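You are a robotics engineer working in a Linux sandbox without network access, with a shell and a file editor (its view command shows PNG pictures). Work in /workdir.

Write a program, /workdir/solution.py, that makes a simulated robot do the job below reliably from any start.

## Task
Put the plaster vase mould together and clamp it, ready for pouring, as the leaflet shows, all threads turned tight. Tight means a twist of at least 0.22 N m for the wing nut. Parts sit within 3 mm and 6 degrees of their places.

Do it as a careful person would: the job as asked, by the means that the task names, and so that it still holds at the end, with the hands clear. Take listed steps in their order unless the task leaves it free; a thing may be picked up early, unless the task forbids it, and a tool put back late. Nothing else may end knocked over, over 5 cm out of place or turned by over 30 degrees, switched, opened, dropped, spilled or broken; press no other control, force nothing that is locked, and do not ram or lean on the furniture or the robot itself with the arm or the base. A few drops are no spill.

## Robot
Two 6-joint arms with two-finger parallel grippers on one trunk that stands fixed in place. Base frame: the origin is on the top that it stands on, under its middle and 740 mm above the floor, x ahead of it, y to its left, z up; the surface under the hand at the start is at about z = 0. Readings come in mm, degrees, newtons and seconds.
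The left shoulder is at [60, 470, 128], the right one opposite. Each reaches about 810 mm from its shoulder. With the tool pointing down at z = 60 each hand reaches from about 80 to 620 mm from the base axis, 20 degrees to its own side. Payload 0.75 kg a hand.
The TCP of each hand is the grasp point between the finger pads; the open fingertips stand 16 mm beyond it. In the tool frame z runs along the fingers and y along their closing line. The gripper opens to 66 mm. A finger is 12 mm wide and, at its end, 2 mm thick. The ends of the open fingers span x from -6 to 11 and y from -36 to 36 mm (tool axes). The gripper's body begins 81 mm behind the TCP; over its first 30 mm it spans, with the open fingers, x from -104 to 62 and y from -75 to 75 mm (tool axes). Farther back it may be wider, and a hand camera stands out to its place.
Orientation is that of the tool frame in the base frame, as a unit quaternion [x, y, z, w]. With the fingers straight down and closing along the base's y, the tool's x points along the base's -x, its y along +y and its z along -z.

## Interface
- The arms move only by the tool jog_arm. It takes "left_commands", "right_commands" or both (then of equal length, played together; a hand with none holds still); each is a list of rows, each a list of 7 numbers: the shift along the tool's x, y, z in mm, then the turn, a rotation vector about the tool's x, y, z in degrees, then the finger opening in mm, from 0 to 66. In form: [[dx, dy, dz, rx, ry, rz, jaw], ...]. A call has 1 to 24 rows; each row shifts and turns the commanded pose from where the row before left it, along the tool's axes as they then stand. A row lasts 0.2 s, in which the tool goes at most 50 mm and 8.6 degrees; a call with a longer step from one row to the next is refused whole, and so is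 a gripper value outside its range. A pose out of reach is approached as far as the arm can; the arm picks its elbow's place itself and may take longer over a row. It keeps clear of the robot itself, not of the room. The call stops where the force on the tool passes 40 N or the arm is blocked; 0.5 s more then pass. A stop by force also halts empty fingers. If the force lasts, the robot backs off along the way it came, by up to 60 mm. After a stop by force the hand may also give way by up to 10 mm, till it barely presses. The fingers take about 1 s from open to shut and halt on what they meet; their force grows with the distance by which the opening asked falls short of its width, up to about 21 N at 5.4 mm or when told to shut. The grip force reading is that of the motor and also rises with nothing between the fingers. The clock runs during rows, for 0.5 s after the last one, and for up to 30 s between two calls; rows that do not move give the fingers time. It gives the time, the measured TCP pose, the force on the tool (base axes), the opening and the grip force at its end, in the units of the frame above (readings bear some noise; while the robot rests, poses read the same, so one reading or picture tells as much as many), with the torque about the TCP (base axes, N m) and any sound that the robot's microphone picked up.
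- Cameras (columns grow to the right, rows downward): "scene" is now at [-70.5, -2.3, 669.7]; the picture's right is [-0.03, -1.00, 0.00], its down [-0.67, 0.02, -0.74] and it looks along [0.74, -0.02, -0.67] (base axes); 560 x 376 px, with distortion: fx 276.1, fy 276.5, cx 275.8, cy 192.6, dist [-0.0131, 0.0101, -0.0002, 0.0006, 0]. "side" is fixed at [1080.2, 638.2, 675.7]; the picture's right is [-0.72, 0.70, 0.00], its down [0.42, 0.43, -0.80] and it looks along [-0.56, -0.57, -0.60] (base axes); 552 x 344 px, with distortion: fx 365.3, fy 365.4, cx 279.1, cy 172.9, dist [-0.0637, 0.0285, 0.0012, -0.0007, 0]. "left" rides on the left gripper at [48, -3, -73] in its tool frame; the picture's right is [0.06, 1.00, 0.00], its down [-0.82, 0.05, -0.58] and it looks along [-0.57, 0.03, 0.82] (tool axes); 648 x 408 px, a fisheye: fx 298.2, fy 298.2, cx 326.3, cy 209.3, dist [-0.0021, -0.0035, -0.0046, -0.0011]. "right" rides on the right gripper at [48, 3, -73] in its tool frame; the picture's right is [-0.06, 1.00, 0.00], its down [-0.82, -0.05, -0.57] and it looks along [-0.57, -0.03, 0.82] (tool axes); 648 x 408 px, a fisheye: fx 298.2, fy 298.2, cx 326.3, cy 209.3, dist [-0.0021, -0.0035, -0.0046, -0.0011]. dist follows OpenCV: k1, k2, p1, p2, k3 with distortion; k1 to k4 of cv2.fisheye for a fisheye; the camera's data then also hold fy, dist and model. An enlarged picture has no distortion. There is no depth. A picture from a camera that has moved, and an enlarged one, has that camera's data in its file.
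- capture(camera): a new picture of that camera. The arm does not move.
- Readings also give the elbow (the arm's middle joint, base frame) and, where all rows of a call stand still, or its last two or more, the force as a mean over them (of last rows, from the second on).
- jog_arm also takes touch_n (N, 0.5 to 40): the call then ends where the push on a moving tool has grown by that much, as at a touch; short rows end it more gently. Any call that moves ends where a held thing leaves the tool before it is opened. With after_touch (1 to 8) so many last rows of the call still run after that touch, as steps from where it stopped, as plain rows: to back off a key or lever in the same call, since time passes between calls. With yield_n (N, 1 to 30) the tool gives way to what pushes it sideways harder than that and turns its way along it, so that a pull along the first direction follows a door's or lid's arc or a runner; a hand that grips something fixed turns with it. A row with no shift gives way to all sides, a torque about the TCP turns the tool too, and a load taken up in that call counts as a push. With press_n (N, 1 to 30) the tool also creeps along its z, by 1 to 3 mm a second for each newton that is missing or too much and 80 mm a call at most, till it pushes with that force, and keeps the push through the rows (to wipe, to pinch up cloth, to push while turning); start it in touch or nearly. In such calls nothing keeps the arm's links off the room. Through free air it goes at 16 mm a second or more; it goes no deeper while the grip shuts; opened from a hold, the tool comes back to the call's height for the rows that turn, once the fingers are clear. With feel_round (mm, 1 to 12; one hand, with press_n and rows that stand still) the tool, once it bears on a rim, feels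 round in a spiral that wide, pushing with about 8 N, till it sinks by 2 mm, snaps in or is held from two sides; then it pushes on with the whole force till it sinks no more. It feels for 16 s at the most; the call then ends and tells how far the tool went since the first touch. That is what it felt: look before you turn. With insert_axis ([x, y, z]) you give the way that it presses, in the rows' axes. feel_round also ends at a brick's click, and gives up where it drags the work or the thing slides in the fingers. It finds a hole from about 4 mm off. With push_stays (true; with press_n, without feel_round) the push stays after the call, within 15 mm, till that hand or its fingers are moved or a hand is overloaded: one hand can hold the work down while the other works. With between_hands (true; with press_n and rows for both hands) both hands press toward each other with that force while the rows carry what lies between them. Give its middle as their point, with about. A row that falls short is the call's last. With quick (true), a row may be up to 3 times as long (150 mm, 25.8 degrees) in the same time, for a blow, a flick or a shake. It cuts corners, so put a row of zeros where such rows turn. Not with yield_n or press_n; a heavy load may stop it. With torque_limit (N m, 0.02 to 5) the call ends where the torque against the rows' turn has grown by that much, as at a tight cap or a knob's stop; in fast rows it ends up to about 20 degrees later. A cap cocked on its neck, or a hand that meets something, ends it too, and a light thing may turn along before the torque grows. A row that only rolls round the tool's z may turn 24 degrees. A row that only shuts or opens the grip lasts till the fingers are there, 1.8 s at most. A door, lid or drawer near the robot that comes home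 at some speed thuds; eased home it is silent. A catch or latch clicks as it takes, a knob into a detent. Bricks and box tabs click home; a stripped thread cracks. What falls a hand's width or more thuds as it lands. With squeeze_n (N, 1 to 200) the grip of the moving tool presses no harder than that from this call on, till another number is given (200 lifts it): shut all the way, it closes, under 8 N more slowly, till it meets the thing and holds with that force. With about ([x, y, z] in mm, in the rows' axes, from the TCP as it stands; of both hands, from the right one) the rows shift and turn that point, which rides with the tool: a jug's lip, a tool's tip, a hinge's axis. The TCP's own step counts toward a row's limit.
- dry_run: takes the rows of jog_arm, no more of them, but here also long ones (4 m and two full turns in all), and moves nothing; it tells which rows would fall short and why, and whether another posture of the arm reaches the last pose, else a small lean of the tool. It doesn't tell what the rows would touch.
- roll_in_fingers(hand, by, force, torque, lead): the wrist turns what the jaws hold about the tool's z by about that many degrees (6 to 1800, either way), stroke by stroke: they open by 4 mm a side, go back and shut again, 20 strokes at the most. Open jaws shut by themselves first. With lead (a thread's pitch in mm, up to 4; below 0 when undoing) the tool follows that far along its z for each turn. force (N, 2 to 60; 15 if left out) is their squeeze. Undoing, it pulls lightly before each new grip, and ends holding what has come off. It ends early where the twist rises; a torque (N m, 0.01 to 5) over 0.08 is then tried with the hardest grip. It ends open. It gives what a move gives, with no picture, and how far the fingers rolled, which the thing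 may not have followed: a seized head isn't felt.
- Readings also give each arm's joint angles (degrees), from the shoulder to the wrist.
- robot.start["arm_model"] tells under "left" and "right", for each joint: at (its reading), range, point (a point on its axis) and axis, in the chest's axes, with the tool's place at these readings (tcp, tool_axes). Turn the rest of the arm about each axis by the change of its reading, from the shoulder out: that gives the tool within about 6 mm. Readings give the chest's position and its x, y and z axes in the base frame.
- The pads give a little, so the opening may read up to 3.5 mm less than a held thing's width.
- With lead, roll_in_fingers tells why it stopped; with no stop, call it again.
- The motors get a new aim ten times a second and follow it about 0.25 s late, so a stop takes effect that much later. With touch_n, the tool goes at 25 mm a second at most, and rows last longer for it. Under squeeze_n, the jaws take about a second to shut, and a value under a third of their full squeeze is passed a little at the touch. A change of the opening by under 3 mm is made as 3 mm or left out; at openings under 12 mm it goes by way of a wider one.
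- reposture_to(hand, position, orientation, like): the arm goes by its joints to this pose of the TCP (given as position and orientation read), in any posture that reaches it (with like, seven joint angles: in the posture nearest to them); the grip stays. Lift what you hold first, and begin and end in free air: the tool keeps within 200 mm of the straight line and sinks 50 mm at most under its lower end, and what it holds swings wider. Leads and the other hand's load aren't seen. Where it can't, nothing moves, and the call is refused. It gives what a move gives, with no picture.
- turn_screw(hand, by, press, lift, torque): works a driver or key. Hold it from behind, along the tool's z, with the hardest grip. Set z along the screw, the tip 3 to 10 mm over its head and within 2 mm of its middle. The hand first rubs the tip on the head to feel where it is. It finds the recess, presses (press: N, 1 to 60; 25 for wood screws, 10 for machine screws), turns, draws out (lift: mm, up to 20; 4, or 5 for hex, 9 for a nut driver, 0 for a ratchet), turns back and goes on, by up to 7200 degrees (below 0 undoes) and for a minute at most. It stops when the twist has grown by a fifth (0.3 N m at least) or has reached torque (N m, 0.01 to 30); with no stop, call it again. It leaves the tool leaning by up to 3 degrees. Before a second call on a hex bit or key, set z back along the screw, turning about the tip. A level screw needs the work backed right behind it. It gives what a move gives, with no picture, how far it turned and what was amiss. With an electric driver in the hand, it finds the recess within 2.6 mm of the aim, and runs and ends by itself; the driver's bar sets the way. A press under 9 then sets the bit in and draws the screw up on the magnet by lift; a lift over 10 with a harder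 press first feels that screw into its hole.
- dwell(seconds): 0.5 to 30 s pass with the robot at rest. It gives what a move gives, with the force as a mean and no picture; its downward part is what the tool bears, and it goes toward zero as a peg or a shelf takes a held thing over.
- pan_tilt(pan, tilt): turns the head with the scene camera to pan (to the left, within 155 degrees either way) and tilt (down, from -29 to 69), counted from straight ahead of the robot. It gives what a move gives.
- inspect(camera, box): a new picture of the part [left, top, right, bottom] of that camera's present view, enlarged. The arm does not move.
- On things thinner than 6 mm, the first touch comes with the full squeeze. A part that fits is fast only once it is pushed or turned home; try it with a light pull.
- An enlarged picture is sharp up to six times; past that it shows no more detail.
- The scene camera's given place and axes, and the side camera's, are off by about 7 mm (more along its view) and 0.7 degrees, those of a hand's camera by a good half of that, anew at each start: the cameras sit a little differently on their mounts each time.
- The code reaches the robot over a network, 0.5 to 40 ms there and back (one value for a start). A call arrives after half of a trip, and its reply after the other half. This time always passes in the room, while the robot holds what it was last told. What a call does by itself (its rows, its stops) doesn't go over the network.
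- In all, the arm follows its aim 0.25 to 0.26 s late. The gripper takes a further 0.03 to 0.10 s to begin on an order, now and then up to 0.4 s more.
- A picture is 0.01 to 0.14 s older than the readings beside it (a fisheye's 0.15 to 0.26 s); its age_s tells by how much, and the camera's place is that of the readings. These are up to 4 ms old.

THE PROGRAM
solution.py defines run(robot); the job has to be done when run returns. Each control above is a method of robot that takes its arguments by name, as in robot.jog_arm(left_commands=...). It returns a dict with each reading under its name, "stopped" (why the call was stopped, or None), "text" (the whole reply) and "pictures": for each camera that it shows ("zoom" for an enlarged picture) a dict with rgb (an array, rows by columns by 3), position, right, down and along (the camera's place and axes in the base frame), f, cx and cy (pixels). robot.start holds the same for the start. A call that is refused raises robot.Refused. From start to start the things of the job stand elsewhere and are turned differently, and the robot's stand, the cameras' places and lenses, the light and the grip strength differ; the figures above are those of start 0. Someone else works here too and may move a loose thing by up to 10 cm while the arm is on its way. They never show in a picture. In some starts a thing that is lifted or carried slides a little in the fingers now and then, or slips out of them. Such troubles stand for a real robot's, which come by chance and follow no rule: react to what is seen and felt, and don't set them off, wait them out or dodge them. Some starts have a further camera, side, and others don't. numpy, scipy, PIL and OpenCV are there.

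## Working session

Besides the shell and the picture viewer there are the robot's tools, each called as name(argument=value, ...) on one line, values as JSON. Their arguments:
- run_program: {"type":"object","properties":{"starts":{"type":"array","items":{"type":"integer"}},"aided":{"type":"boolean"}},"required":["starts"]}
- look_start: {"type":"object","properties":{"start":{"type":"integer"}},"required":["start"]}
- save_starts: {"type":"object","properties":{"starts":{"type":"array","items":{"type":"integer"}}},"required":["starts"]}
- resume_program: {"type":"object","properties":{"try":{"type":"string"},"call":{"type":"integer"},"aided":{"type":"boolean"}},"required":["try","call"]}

Start 0 reads:
clock: 0.0
left_position: [298.0, 191.3, 278.7]
left_orientation: [0.003, 1.0, 0.008, -0.006]
left_wrist_force: [1.0, -0.3, -0.2]
left_moment: [-0.02, 0.06, 0.02]
left_opening: 66.0
left_grasp_force: 0.2
left_joint angles: [49.5, 3.0, 0.0, 76.7, 0.0, 101.4, 49.2]
left_elbow: [108.9, 413.1, 425.2]
right_position: [340.1, -89.7, 231.5]
right_orientation: [-0.004, 1.0, -0.01, -0.006]
right_wrist_force: [0.5, -0.5, 0.8]
right_moment: [0.02, 0.01, 0.01]
right_opening: 66.0
right_grasp_force: 0.1
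right_joint angles: [53.6, 25.4, 0.0, 53.5, 0.0, 102.4, 53.1]
right_elbow: [167.9, -323.0, 373.1]
chest position: [-0.1, -0.1, 128.0]
chest axes: [[1.0, -0.0004, 0.0], [0.0004, 1.0, 0.0], [0.0, 0.0, 1.0]]
head pan, tilt: [-1.5, 42.1]
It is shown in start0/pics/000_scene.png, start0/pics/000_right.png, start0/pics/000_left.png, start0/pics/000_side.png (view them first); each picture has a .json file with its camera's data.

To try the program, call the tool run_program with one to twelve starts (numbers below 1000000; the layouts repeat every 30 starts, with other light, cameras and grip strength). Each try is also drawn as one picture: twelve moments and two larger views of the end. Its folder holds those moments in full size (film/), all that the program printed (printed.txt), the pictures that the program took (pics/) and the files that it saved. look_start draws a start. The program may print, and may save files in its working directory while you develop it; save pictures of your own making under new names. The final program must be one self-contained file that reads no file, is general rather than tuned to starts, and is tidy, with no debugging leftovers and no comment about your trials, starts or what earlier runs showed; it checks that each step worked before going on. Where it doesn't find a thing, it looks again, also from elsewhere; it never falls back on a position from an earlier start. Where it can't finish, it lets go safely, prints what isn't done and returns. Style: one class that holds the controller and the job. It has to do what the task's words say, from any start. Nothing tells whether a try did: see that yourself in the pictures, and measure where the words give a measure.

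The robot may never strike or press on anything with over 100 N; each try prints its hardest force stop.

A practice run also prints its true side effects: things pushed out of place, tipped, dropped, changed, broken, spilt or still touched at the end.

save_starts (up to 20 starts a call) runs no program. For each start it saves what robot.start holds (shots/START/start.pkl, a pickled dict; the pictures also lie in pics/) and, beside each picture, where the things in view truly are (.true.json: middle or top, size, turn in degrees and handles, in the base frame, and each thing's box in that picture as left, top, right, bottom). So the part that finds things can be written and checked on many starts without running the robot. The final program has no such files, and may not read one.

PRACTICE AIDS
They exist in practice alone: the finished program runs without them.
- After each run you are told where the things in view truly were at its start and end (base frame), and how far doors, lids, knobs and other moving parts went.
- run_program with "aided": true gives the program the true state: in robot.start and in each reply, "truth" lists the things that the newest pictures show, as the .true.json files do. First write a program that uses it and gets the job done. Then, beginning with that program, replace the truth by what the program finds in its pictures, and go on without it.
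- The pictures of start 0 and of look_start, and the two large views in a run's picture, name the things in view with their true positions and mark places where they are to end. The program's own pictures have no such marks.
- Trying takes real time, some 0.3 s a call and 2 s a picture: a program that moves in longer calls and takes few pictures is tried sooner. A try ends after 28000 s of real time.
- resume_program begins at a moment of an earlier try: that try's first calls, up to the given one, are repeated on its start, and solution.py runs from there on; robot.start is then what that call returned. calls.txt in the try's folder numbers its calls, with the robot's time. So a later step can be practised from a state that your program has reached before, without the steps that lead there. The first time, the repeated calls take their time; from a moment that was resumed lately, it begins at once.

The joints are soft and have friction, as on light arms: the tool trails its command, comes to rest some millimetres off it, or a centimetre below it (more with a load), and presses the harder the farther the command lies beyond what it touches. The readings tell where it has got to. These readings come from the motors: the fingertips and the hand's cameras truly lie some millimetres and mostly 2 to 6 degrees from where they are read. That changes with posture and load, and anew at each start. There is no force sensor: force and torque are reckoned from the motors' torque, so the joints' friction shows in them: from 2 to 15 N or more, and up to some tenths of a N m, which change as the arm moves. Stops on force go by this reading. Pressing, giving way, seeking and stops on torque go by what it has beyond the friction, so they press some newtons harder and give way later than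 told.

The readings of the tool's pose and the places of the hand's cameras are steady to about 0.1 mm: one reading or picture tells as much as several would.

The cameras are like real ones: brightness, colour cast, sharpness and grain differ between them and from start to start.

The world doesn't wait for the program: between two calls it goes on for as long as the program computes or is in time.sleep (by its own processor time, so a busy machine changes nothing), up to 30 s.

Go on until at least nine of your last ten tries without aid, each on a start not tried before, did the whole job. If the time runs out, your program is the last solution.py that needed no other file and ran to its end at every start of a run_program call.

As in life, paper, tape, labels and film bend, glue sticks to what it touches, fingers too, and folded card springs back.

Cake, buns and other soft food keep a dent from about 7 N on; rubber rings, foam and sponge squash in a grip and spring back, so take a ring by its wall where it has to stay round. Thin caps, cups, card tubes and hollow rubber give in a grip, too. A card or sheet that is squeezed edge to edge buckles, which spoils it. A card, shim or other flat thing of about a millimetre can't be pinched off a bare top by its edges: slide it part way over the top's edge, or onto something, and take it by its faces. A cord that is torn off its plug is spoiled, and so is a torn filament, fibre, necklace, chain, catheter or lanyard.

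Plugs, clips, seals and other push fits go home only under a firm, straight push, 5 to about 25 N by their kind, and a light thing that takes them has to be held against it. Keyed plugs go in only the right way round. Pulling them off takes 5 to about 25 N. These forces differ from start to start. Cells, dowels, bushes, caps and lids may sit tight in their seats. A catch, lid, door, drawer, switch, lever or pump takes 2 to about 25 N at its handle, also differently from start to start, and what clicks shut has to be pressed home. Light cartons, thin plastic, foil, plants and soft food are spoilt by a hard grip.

```bash
cd /workdir; ls -laR . | head -60; for f in start0/pics/*.json; do echo $f; cat $f; echo; done; nproc; free -g; python3 -c "import cv2, scipy, numpy; print(cv2.__version__, scipy.__version__, numpy.__version__)"; pip list 2>/dev/null
```

```text
.:
total 16
drwxr-xr-x  4 agent agent 4096 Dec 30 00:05 .
drwxr-xr-x 22 root  root  4096 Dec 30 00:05 ..
drwxr-xr-x  2 agent agent 4096 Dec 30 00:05 pics
drwxr-xr-x  3 agent agent 4096 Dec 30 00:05 start0

./pics:
total 8
drwxr-xr-x 2 agent agent 4096 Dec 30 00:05 .
drwxr-xr-x 4 agent agent 4096 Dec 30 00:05 ..

./start0:
total 12
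drwxr-xr-x 3 agent agent 4096 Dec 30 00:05 .
drwxr-xr-x 4 agent agent 4096 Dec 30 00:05 ..
drwxr-xr-x 2 agent agent 4096 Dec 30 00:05 pics

./start0/pics:
total 1392
drwxr-xr-x 2 agent agent   4096 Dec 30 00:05 .
drwxr-xr-x 3 agent agent   4096 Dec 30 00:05 ..
-rw-r--r-- 1 agent agent    273 Jan  1  1970 000_left.json
-rw-r--r-- 1 agent agent 401317 Jan  1  1970 000_left.png
-rw-r--r-- 1 agent agent    276 Jan  1  1970 000_right.json
-rw-r--r-- 1 agent agent 334605 Jan  1  1970 000_right.png
-rw-r--r-- 1 agent agent    274 Jan  1  1970 000_scene.json
-rw-r--r-- 1 agent agent 316019 Jan  1  1970 000_scene.png
-rw-r--r-- 1 agent agent    275 Jan  1  1970 000_side.json
-rw-r--r-- 1 agent agent 342330 Jan  1  1970 000_side.png
start0/pics/000_left.json
{"position": [251.5, 188.2, 352.0], "right": [-0.0547, 0.9984, 0.0146], "down": [0.8229, 0.0368, 0.5671], "along": [0.5656, 0.043, -0.8235], "f": 298.2, "cx": 326.3, "cy": 209.3, "fy": 298.2, "dist": [-0.0021, -0.0035, -0.0046, -0.0011], "model": "fisheye", "age_s": 0.179}
start0/pics/000_right.json
{"position": [293.4, -86.0, 305.4], "right": [0.0527, 0.9985, -0.0204], "down": [0.8234, -0.0319, 0.5667], "along": [0.5651, -0.0467, -0.8237], "f": 298.2, "cx": 326.3, "cy": 209.3, "fy": 298.2, "dist": [-0.0021, -0.0035, -0.0046, -0.0011], "model": "fisheye", "age_s": 0.193}
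start0/pics/000_scene.json
{"position": [-70.5, -2.3, 669.7], "right": [-0.0264, -0.9997, 0.0], "down": [-0.6708, 0.0177, -0.7414], "along": [0.7412, -0.0196, -0.6711], "f": 276.1, "cx": 275.8, "cy": 192.6, "fy": 276.5, "dist": [-0.0131, 0.0101, -0.0002, 0.0006, 0], "model": "radial", "age_s": 0.025}
start0/pics/000_side.json
{"position": [1080.2, 638.2, 675.7], "right": [-0.7188, 0.6952, 0.0], "down": [0.4174, 0.4316, -0.7996], "along": [-0.5559, -0.5748, -0.6005], "f": 365.3, "cx": 279.1, "cy": 172.9, "fy": 365.4, "dist": [-0.0637, 0.0285, 0.0012, -0.0007, 0], "model": "radial", "age_s": 0.102}
2
               total        used        free      shared  buff/cache   available
Mem:               3           0           3           0           0           3
Swap:              0           0           0
4.12.0 1.16.1 2.3.5
```

View /workdir/start0/pics/000_scene.png

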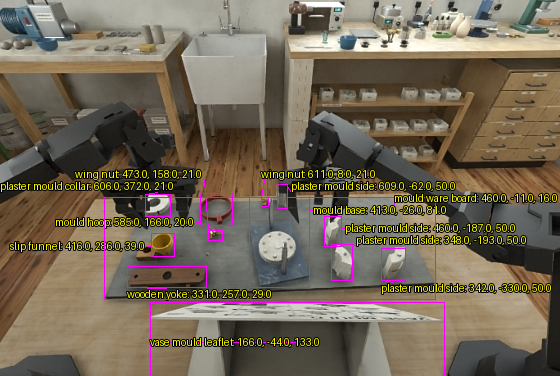

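View /workdir/start0/pics/000_right.png

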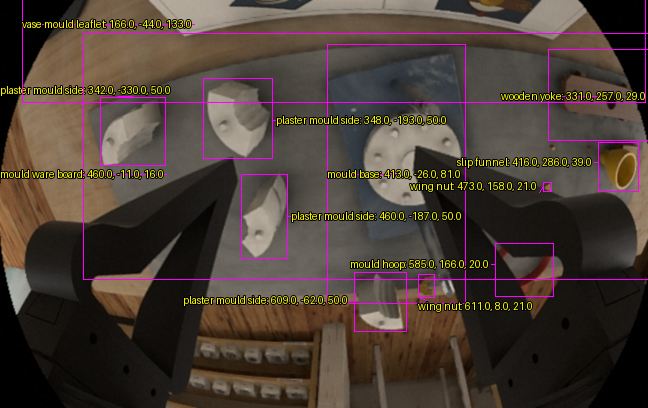

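View /workdir/start0/pics/000_left.png

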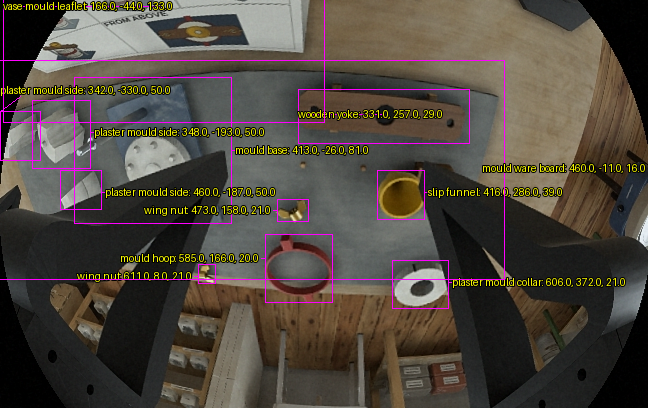

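View /workdir/start0/pics/000_side.png

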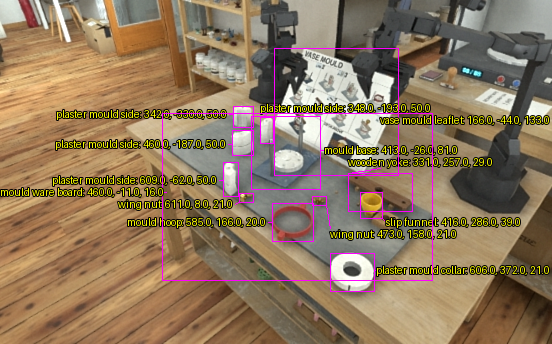

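save_starts(starts=[0,1,2,3,4,5,6,7,8,9,10,11,12,13,14,15,16,17,18,19])

```text
shots/0: start.pkl, pics/000_scene.true.json, pics/000_right.true.json, pics/000_left.true.json, pics/000_side.true.json
shots/1: start.pkl, pics/000_scene.true.json, pics/000_right.true.json, pics/000_left.true.json, pics/000_side.true.json
shots/2: start.pkl, pics/000_scene.true.json, pics/000_right.true.json, pics/000_left.true.json, pics/000_side.true.json
shots/3: start.pkl, pics/000_scene.true.json, pics/000_right.true.json, pics/000_left.true.json, pics/000_side.true.json
shots/4: start.pkl, pics/000_scene.true.json, pics/000_right.true.json, pics/000_left.true.json, pics/000_side.true.json
shots/5: start.pkl, pics/000_scene.true.json, pics/000_right.true.json, pics/000_left.true.json, pics/000_side.true.json
shots/6: start.pkl, pics/000_scene.true.json, pics/000_right.true.json, pics/000_left.true.json, pics/000_side.true.json
shots/7: start.pkl, pics/000_scene.true.json, pics/000_right.true.json, pics/000_left.true.json, pics/000_side.true.json
shots/8: start.pkl, pics/000_scene.true.json, pics/000_right.true.json, pics/000_left.true.json, pics/000_side.true.json
shots/9: start.pkl, pics/000_scene.true.json, pics/000_right.true.json, pics/000_left.true.json, pics/000_side.true.json
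shots/10: start.pkl, pics/000_scene.true.json, pics/000_right.true.json, pics/000_left.true.json, pics/000_side.true.json
shots/11: start.pkl, pics/000_scene.true.json, pics/000_right.true.json, pics/000_left.true.json, pics/000_side.true.json
shots/12: start.pkl, pics/000_scene.true.json, pics/000_right.true.json, pics/000_left.true.json, pics/000_side.true.json
shots/13: start.pkl, pics/000_scene.true.json, pics/000_right.true.json, pics/000_left.true.json, pics/000_side.true.json
shots/14: start.pkl, pics/000_scene.true.json, pics/000_right.true.json, pics/000_left.true.json, pics/000_side.true.json
shots/15: start.pkl, pics/000_scene.true.json, pics/000_right.true.json, pics/000_left.true.json, pics/000_side.true.json
shots/16: start.pkl, pics/000_scene.true.json, pics/000_right.true.json, pics/000_left.true.json, pics/000_side.true.json
shots/17: start.pkl, pics/000_scene.true.json, pics/000_right.true.json, pics/000_left.true.json, pics/000_side.true.json
shots/18: start.pkl, pics/000_scene.true.json, pics/000_right.true.json, pics/000_left.true.json, pics/000_side.true.json
shots/19: start.pkl, pics/000_scene.true.json, pics/000_right.true.json, pics/000_left.true.json, pics/000_side.true.json
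```

look_start(start=1)

```text
clock: 0.0
left_position: [330.8, 124.5, 258.5]
left_orientation: [0.004, 1.0, 0.009, -0.007]
left_wrist_force: [0.7, -0.2, -0.5]
left_moment: [0.0, -0.02, -0.02]
left_opening: 66.0
left_grasp_force: 0.0
left_joint angles: [51.9, 18.2, 0.0, 59.5, 0.0, 103.6, 51.5]
left_elbow: [152.9, 352.0, 394.0]
right_position: [274.7, -85.8, 263.6]
right_orientation: [-0.004, 1.0, -0.01, -0.006]
right_wrist_force: [0.5, -0.9, -0.1]
right_moment: [0.01, 0.0, 0.01]
right_opening: 66.0
right_grasp_force: 0.2
right_joint angles: [60.8, 18.8, 0.0, 57.6, 0.1, 104.8, 60.3]
right_elbow: [134.9, -337.0, 393.0]
chest position: [-0.1, 0.0, 128.0]
chest axes: [[1.0, -0.0004, 0.0], [0.0004, 1.0, 0.0], [0.0, 0.0, 1.0]]
head pan, tilt: [-0.6, 52.7]
pictures: runs/002_start1/pics/000_scene.png, runs/002_start1/pics/000_right.png, runs/002_start1/pics/000_left.png, runs/002_start1/pics/000_side.png
```

```bash
cd /workdir; ls shots/0 shots/0/pics; cat shots/0/pics/000_scene.true.json; echo; python3 -c "
import pickle
s=pickle.load(open('shots/0/start.pkl','rb'))
for k,v in s.items():
    if k!='pictures': print(k, v)
for k,v in s['pictures'].items():
    print(k, {a:b for a,b in v.items() if a!='rgb'})
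"
```

```text
shots/0:
pics
start.pkl

shots/0/pics:
000_left.json
000_left.png
000_left.true.json
000_right.json
000_right.png
000_right.true.json
000_scene.json
000_scene.png
000_scene.true.json
000_side.json
000_side.png
000_side.true.json
{"time_s": 0.0, "things": [{"name": "mould base", "centre": [413.0, -26.0, 81.0], "size": [200.0, 130.0, 138.0], "yaw": -169.0, "tilt": 0, "foot_top_z": [12.0, 150.0], "box": [249, 197, 309, 287]}, {"name": "plaster mould side", "centre": [348.0, -193.0, 50.0], "size": [35.0, 72.0, 76.0], "yaw": -71.0, "tilt": 0, "foot_top_z": [12.0, 88.0], "box": [331, 244, 352, 280]}, {"name": "plaster mould side", "centre": [460.0, -187.0, 50.0], "size": [35.0, 72.0, 76.0], "yaw": 72.0, "tilt": 0, "foot_top_z": [12.0, 88.0], "box": [324, 216, 341, 246]}, {"name": "plaster mould side", "centre": [609.0, -62.0, 50.0], "size": [35.0, 72.0, 76.0], "yaw": -32.0, "tilt": 0, "foot_top_z": [12.0, 88.0], "box": [277, 184, 287, 208]}, {"name": "plaster mould side", "centre": [342.0, -330.0, 50.0], "size": [35.0, 72.0, 76.0], "yaw": -138.0, "tilt": 0, "foot_top_z": [12.0, 88.0], "box": [381, 248, 405, 280]}, {"name": "mould hoop", "centre": [585.0, 166.0, 20.0], "size": [104.0, 138.0, 16.0], "yaw": 107.0, "tilt": 0, "foot_top_z": [12.0, 28.0], "box": [200, 193, 232, 225]}, {"name": "plaster mould collar", "centre": [606.0, 372.0, 21.0], "size": [94.0, 94.0, 18.0], "yaw": 30.0, "tilt": 0, "foot_top_z": [12.0, 30.0], "box": [145, 194, 170, 216]}, {"name": "wooden yoke", "centre": [331.0, 257.0, 29.0], "size": [190.0, 44.0, 10.0], "yaw": 91.0, "tilt": 0, "foot_top_z": [24.0, 34.0], "box": [127, 266, 206, 287]}, {"name": "slip funnel", "centre": [416.0, 286.0, 39.0], "size": [54.0, 54.0, 54.0], "yaw": 37.0, "tilt": 0, "foot_top_z": [12.0, 66.0], "box": [151, 233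, 174, 256]}, {"name": "wing nut", "centre": [611.0, 8.0, 21.0], "size": [42.0, 17.0, 22.0], "yaw": -176.0, "tilt": 90, "foot_top_z": [12.0, 29.0], "box": [261, 197, 268, 206]}, {"name": "wing nut", "centre": [473.0, 158.0, 21.0], "size": [42.0, 17.0, 22.0], "yaw": -59.0, "tilt": 90, "foot_top_z": [12.0, 29.0], "box": [208, 230, 222, 240]}, {"name": "vase mould leaflet", "centre": [166.0, -44.0, 133.0], "size": [420.0, 193.0, 265.0], "yaw": 87.0, "tilt": 0, "foot_top_z": [0.0, 265.0], "box": [150, 302, 444, 386]}, {"name": "mould ware board", "centre": [460.0, -11.0, 16.0], "size": [840.0, 330.0, 32.0], "yaw": 91.0, "tilt": 0, "foot_top_z": [0.0, 32.0], "box": [104, 197, 435, 299]}]}
stopped None
text clock: 0.0
left_position: [298.0, 191.3, 278.7]
left_orientation: [0.003, 1.0, 0.008, -0.006]
left_wrist_force: [1.0, -0.3, -0.2]
left_moment: [-0.02, 0.06, 0.02]
left_opening: 66.0
left_grasp_force: 0.2
left_joint angles: [49.5, 3.0, 0.0, 76.7, 0.0, 101.4, 49.2]
left_elbow: [108.9, 413.1, 425.2]
right_position: [340.1, -89.7, 231.5]
right_orientation: [-0.004, 1.0, -0.01, -0.006]
right_wrist_force: [0.5, -0.5, 0.8]
right_moment: [0.02, 0.01, 0.01]
right_opening: 66.0
right_grasp_force: 0.1
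right_joint angles: [53.6, 25.4, 0.0, 53.5, 0.0, 102.4, 53.1]
right_elbow: [167.9, -323.0, 373.1]
chest position: [-0.1, -0.1, 128.0]
chest axes: [[1.0, -0.0004, 0.0], [0.0004, 1.0, 0.0], [0.0, 0.0, 1.0]]
head pan, tilt: [-1.5, 42.1]
clock 0.0
left_position [298.0, 191.3, 278.7]
left_orientation [0.003, 1.0, 0.008, -0.006]
left_wrist_force [1.0, -0.3, -0.2]
left_moment [-0.02, 0.06, 0.02]
left_opening 66.0
left_grasp_force 0.2
left_joint angles [49.5, 3.0, 0.0, 76.7, 0.0, 101.4, 49.2]
left_elbow [108.9, 413.1, 425.2]
right_position [340.1, -89.7, 231.5]
right_orientation [-0.004, 1.0, -0.01, -0.006]
right_wrist_force [0.5, -0.5, 0.8]
right_moment [0.02, 0.01, 0.01]
right_opening 66.0
right_grasp_force 0.1
right_joint angles [53.6, 25.4, 0.0, 53.5, 0.0, 102.4, 53.1]
right_elbow [167.9, -323.0, 373.1]
chest position [-0.1, -0.1, 128.0]
chest axes [[1.0, -0.0004, 0.0], [0.0004, 1.0, 0.0], [0.0, 0.0, 1.0]]
head pan, tilt [-1.5, 42.1]
arm_model {'left': {'at': [49.51, 2.98, 0.0, 76.72, -0.01, 101.43, 49.21], 'range': [[-175.0, 175.0], [-104.0, 70.0], [0.0, 0.0], [2.0, 178.0], [-175.0, 175.0], [-105.0, 126.0], [-175.0, 175.0]], 'point': [[60.0, 470.0, -48.0], [60.0, 470.0, 0.0], [60.0, 470.0, 0.0], [108.7, 412.9, 296.5], [236.5, 263.3, 332.3], [300.4, 188.5, 350.2], [299.1, 190.0, 245.5]], 'axis': [[0.0, 0.0, -1.0], [0.7605, 0.6494, 0.0], [0.0, 0.0, 0.0], [0.7605, 0.6494, 0.0], [-0.6389, 0.7482, -0.1789], [0.7605, 0.6494, 0.0001], [0.0126, -0.0149, 0.9998]], 'slides': [False, False, False, False, False, False, False], 'tcp': [298.0, 191.4, 150.5], 'tool_axes': [[-0.9999, 0.0043, 0.0119], [0.0045, 0.9999, 0.0149], [-0.0118, 0.0149, -0.9998]]}, 'right': {'at': [53.63, 25.4, 0.0, 53.51, -0.01, 102.41, 53.13], 'range': [[-175.0, 175.0], [-104.0, 70.0], [0.0, 0.0], [2.0, 178.0], [-175.0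, 175.0], [-105.0, 126.0], [-175.0, 175.0]], 'point': [[60.0, -470.0, -48.0], [60.0, -470.0, 0.0], [60.0, -470.0, 0.0], [168.2, -323.1, 245.5], [284.6, -165.0, 284.0], [342.8, -86.0, 303.2], [341.4, -87.9, 198.5]], 'axis': [[0.0, 0.0, 1.0], [-0.8052, 0.5929, 0.0], [0.0, 0.0, 0.0], [-0.8052, 0.5929, 0.0], [0.5819, 0.7902, 0.1924], [-0.8052, 0.593, -0.0002], [-0.0135, -0.0186, -0.9997]], 'slides': [False, False, False, False, False, False, False], 'tcp': [340.1, -89.7, 103.5], 'tool_axes': [[-0.9999, -0.0078, 0.0128], [-0.008, 0.9998, -0.0185], [-0.0127, -0.0186, -0.9997]]}}
scene {'position': array([-70.5,  -2.3, 669.7]), 'right': array([-0.0264, -0.9997,  0.    ]), 'down': array([-0.6708,  0.0177, -0.7414]), 'along': array([ 0.7412, -0.0196, -0.6711]), 'f': 276.1, 'cx': 275.8, 'cy': 192.6, 'fy': 276.5, 'dist': array([-0.0131,  0.0101, -0.0002,  0.0006,  0.    ]), 'model': 'radial', 'age_s': 0.025}
right {'position': array([293.4, -86. , 305.4]), 'right': array([ 0.0527,  0.9985, -0.0204]), 'down': array([ 0.8234, -0.0319,  0.5667]), 'along': array([ 0.5651, -0.0467, -0.8237]), 'f': 298.2, 'cx': 326.3, 'cy': 209.3, 'fy': 298.2, 'dist': array([-0.0021, -0.0035, -0.0046, -0.0011]), 'model': 'fisheye', 'age_s': 0.193}
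left {'position': array([251.5, 188.2, 352. ]), 'right': array([-0.0547,  0.9984,  0.0146]), 'down': array([0.8229, 0.0368, 0.5671]), 'along': array([ 0.5656,  0.043 , -0.8235]), 'f': 298.2, 'cx': 326.3, 'cy': 209.3, 'fy': 298.2, 'dist': array([-0.0021, -0.0035, -0.0046, -0.0011]), 'model': 'fisheye', 'age_s': 0.179}
side {'position': array([1080.2,  638.2,  675.7]), 'right': array([-0.7188,  0.6952,  0.    ]), 'down': array([ 0.4174,  0.4316, -0.7996]), 'along': array([-0.5559, -0.5748, -0.6005]), 'f': 365.3, 'cx': 279.1, 'cy': 172.9, 'fy': 365.4, 'dist': array([-0.0637,  0.0285,  0.0012, -0.0007,  0.    ]), 'model': 'radial', 'age_s': 0.102}
```

save_starts(starts=[20,21,22,23,24,25,26,27,28,29])

```text
shots/20: start.pkl, pics/000_scene.true.json, pics/000_right.true.json, pics/000_left.true.json, pics/000_side.true.json
shots/21: start.pkl, pics/000_scene.true.json, pics/000_right.true.json, pics/000_left.true.json, pics/000_side.true.json
shots/22: start.pkl, pics/000_scene.true.json, pics/000_right.true.json, pics/000_left.true.json, pics/000_side.true.json
shots/23: start.pkl, pics/000_scene.true.json, pics/000_right.true.json, pics/000_left.true.json, pics/000_side.true.json
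shots/24: start.pkl, pics/000_scene.true.json, pics/000_right.true.json, pics/000_left.true.json, pics/000_side.true.json
shots/25: start.pkl, pics/000_scene.true.json, pics/000_right.true.json, pics/000_left.true.json, pics/000_side.true.json
shots/26: start.pkl, pics/000_scene.true.json, pics/000_right.true.json, pics/000_left.true.json, pics/000_side.true.json
shots/27: start.pkl, pics/000_scene.true.json, pics/000_right.true.json, pics/000_left.true.json, pics/000_side.true.json
shots/28: start.pkl, pics/000_scene.true.json, pics/000_right.true.json, pics/000_left.true.json, pics/000_side.true.json
shots/29: start.pkl, pics/000_scene.true.json, pics/000_right.true.json, pics/000_left.true.json, pics/000_side.true.json
```

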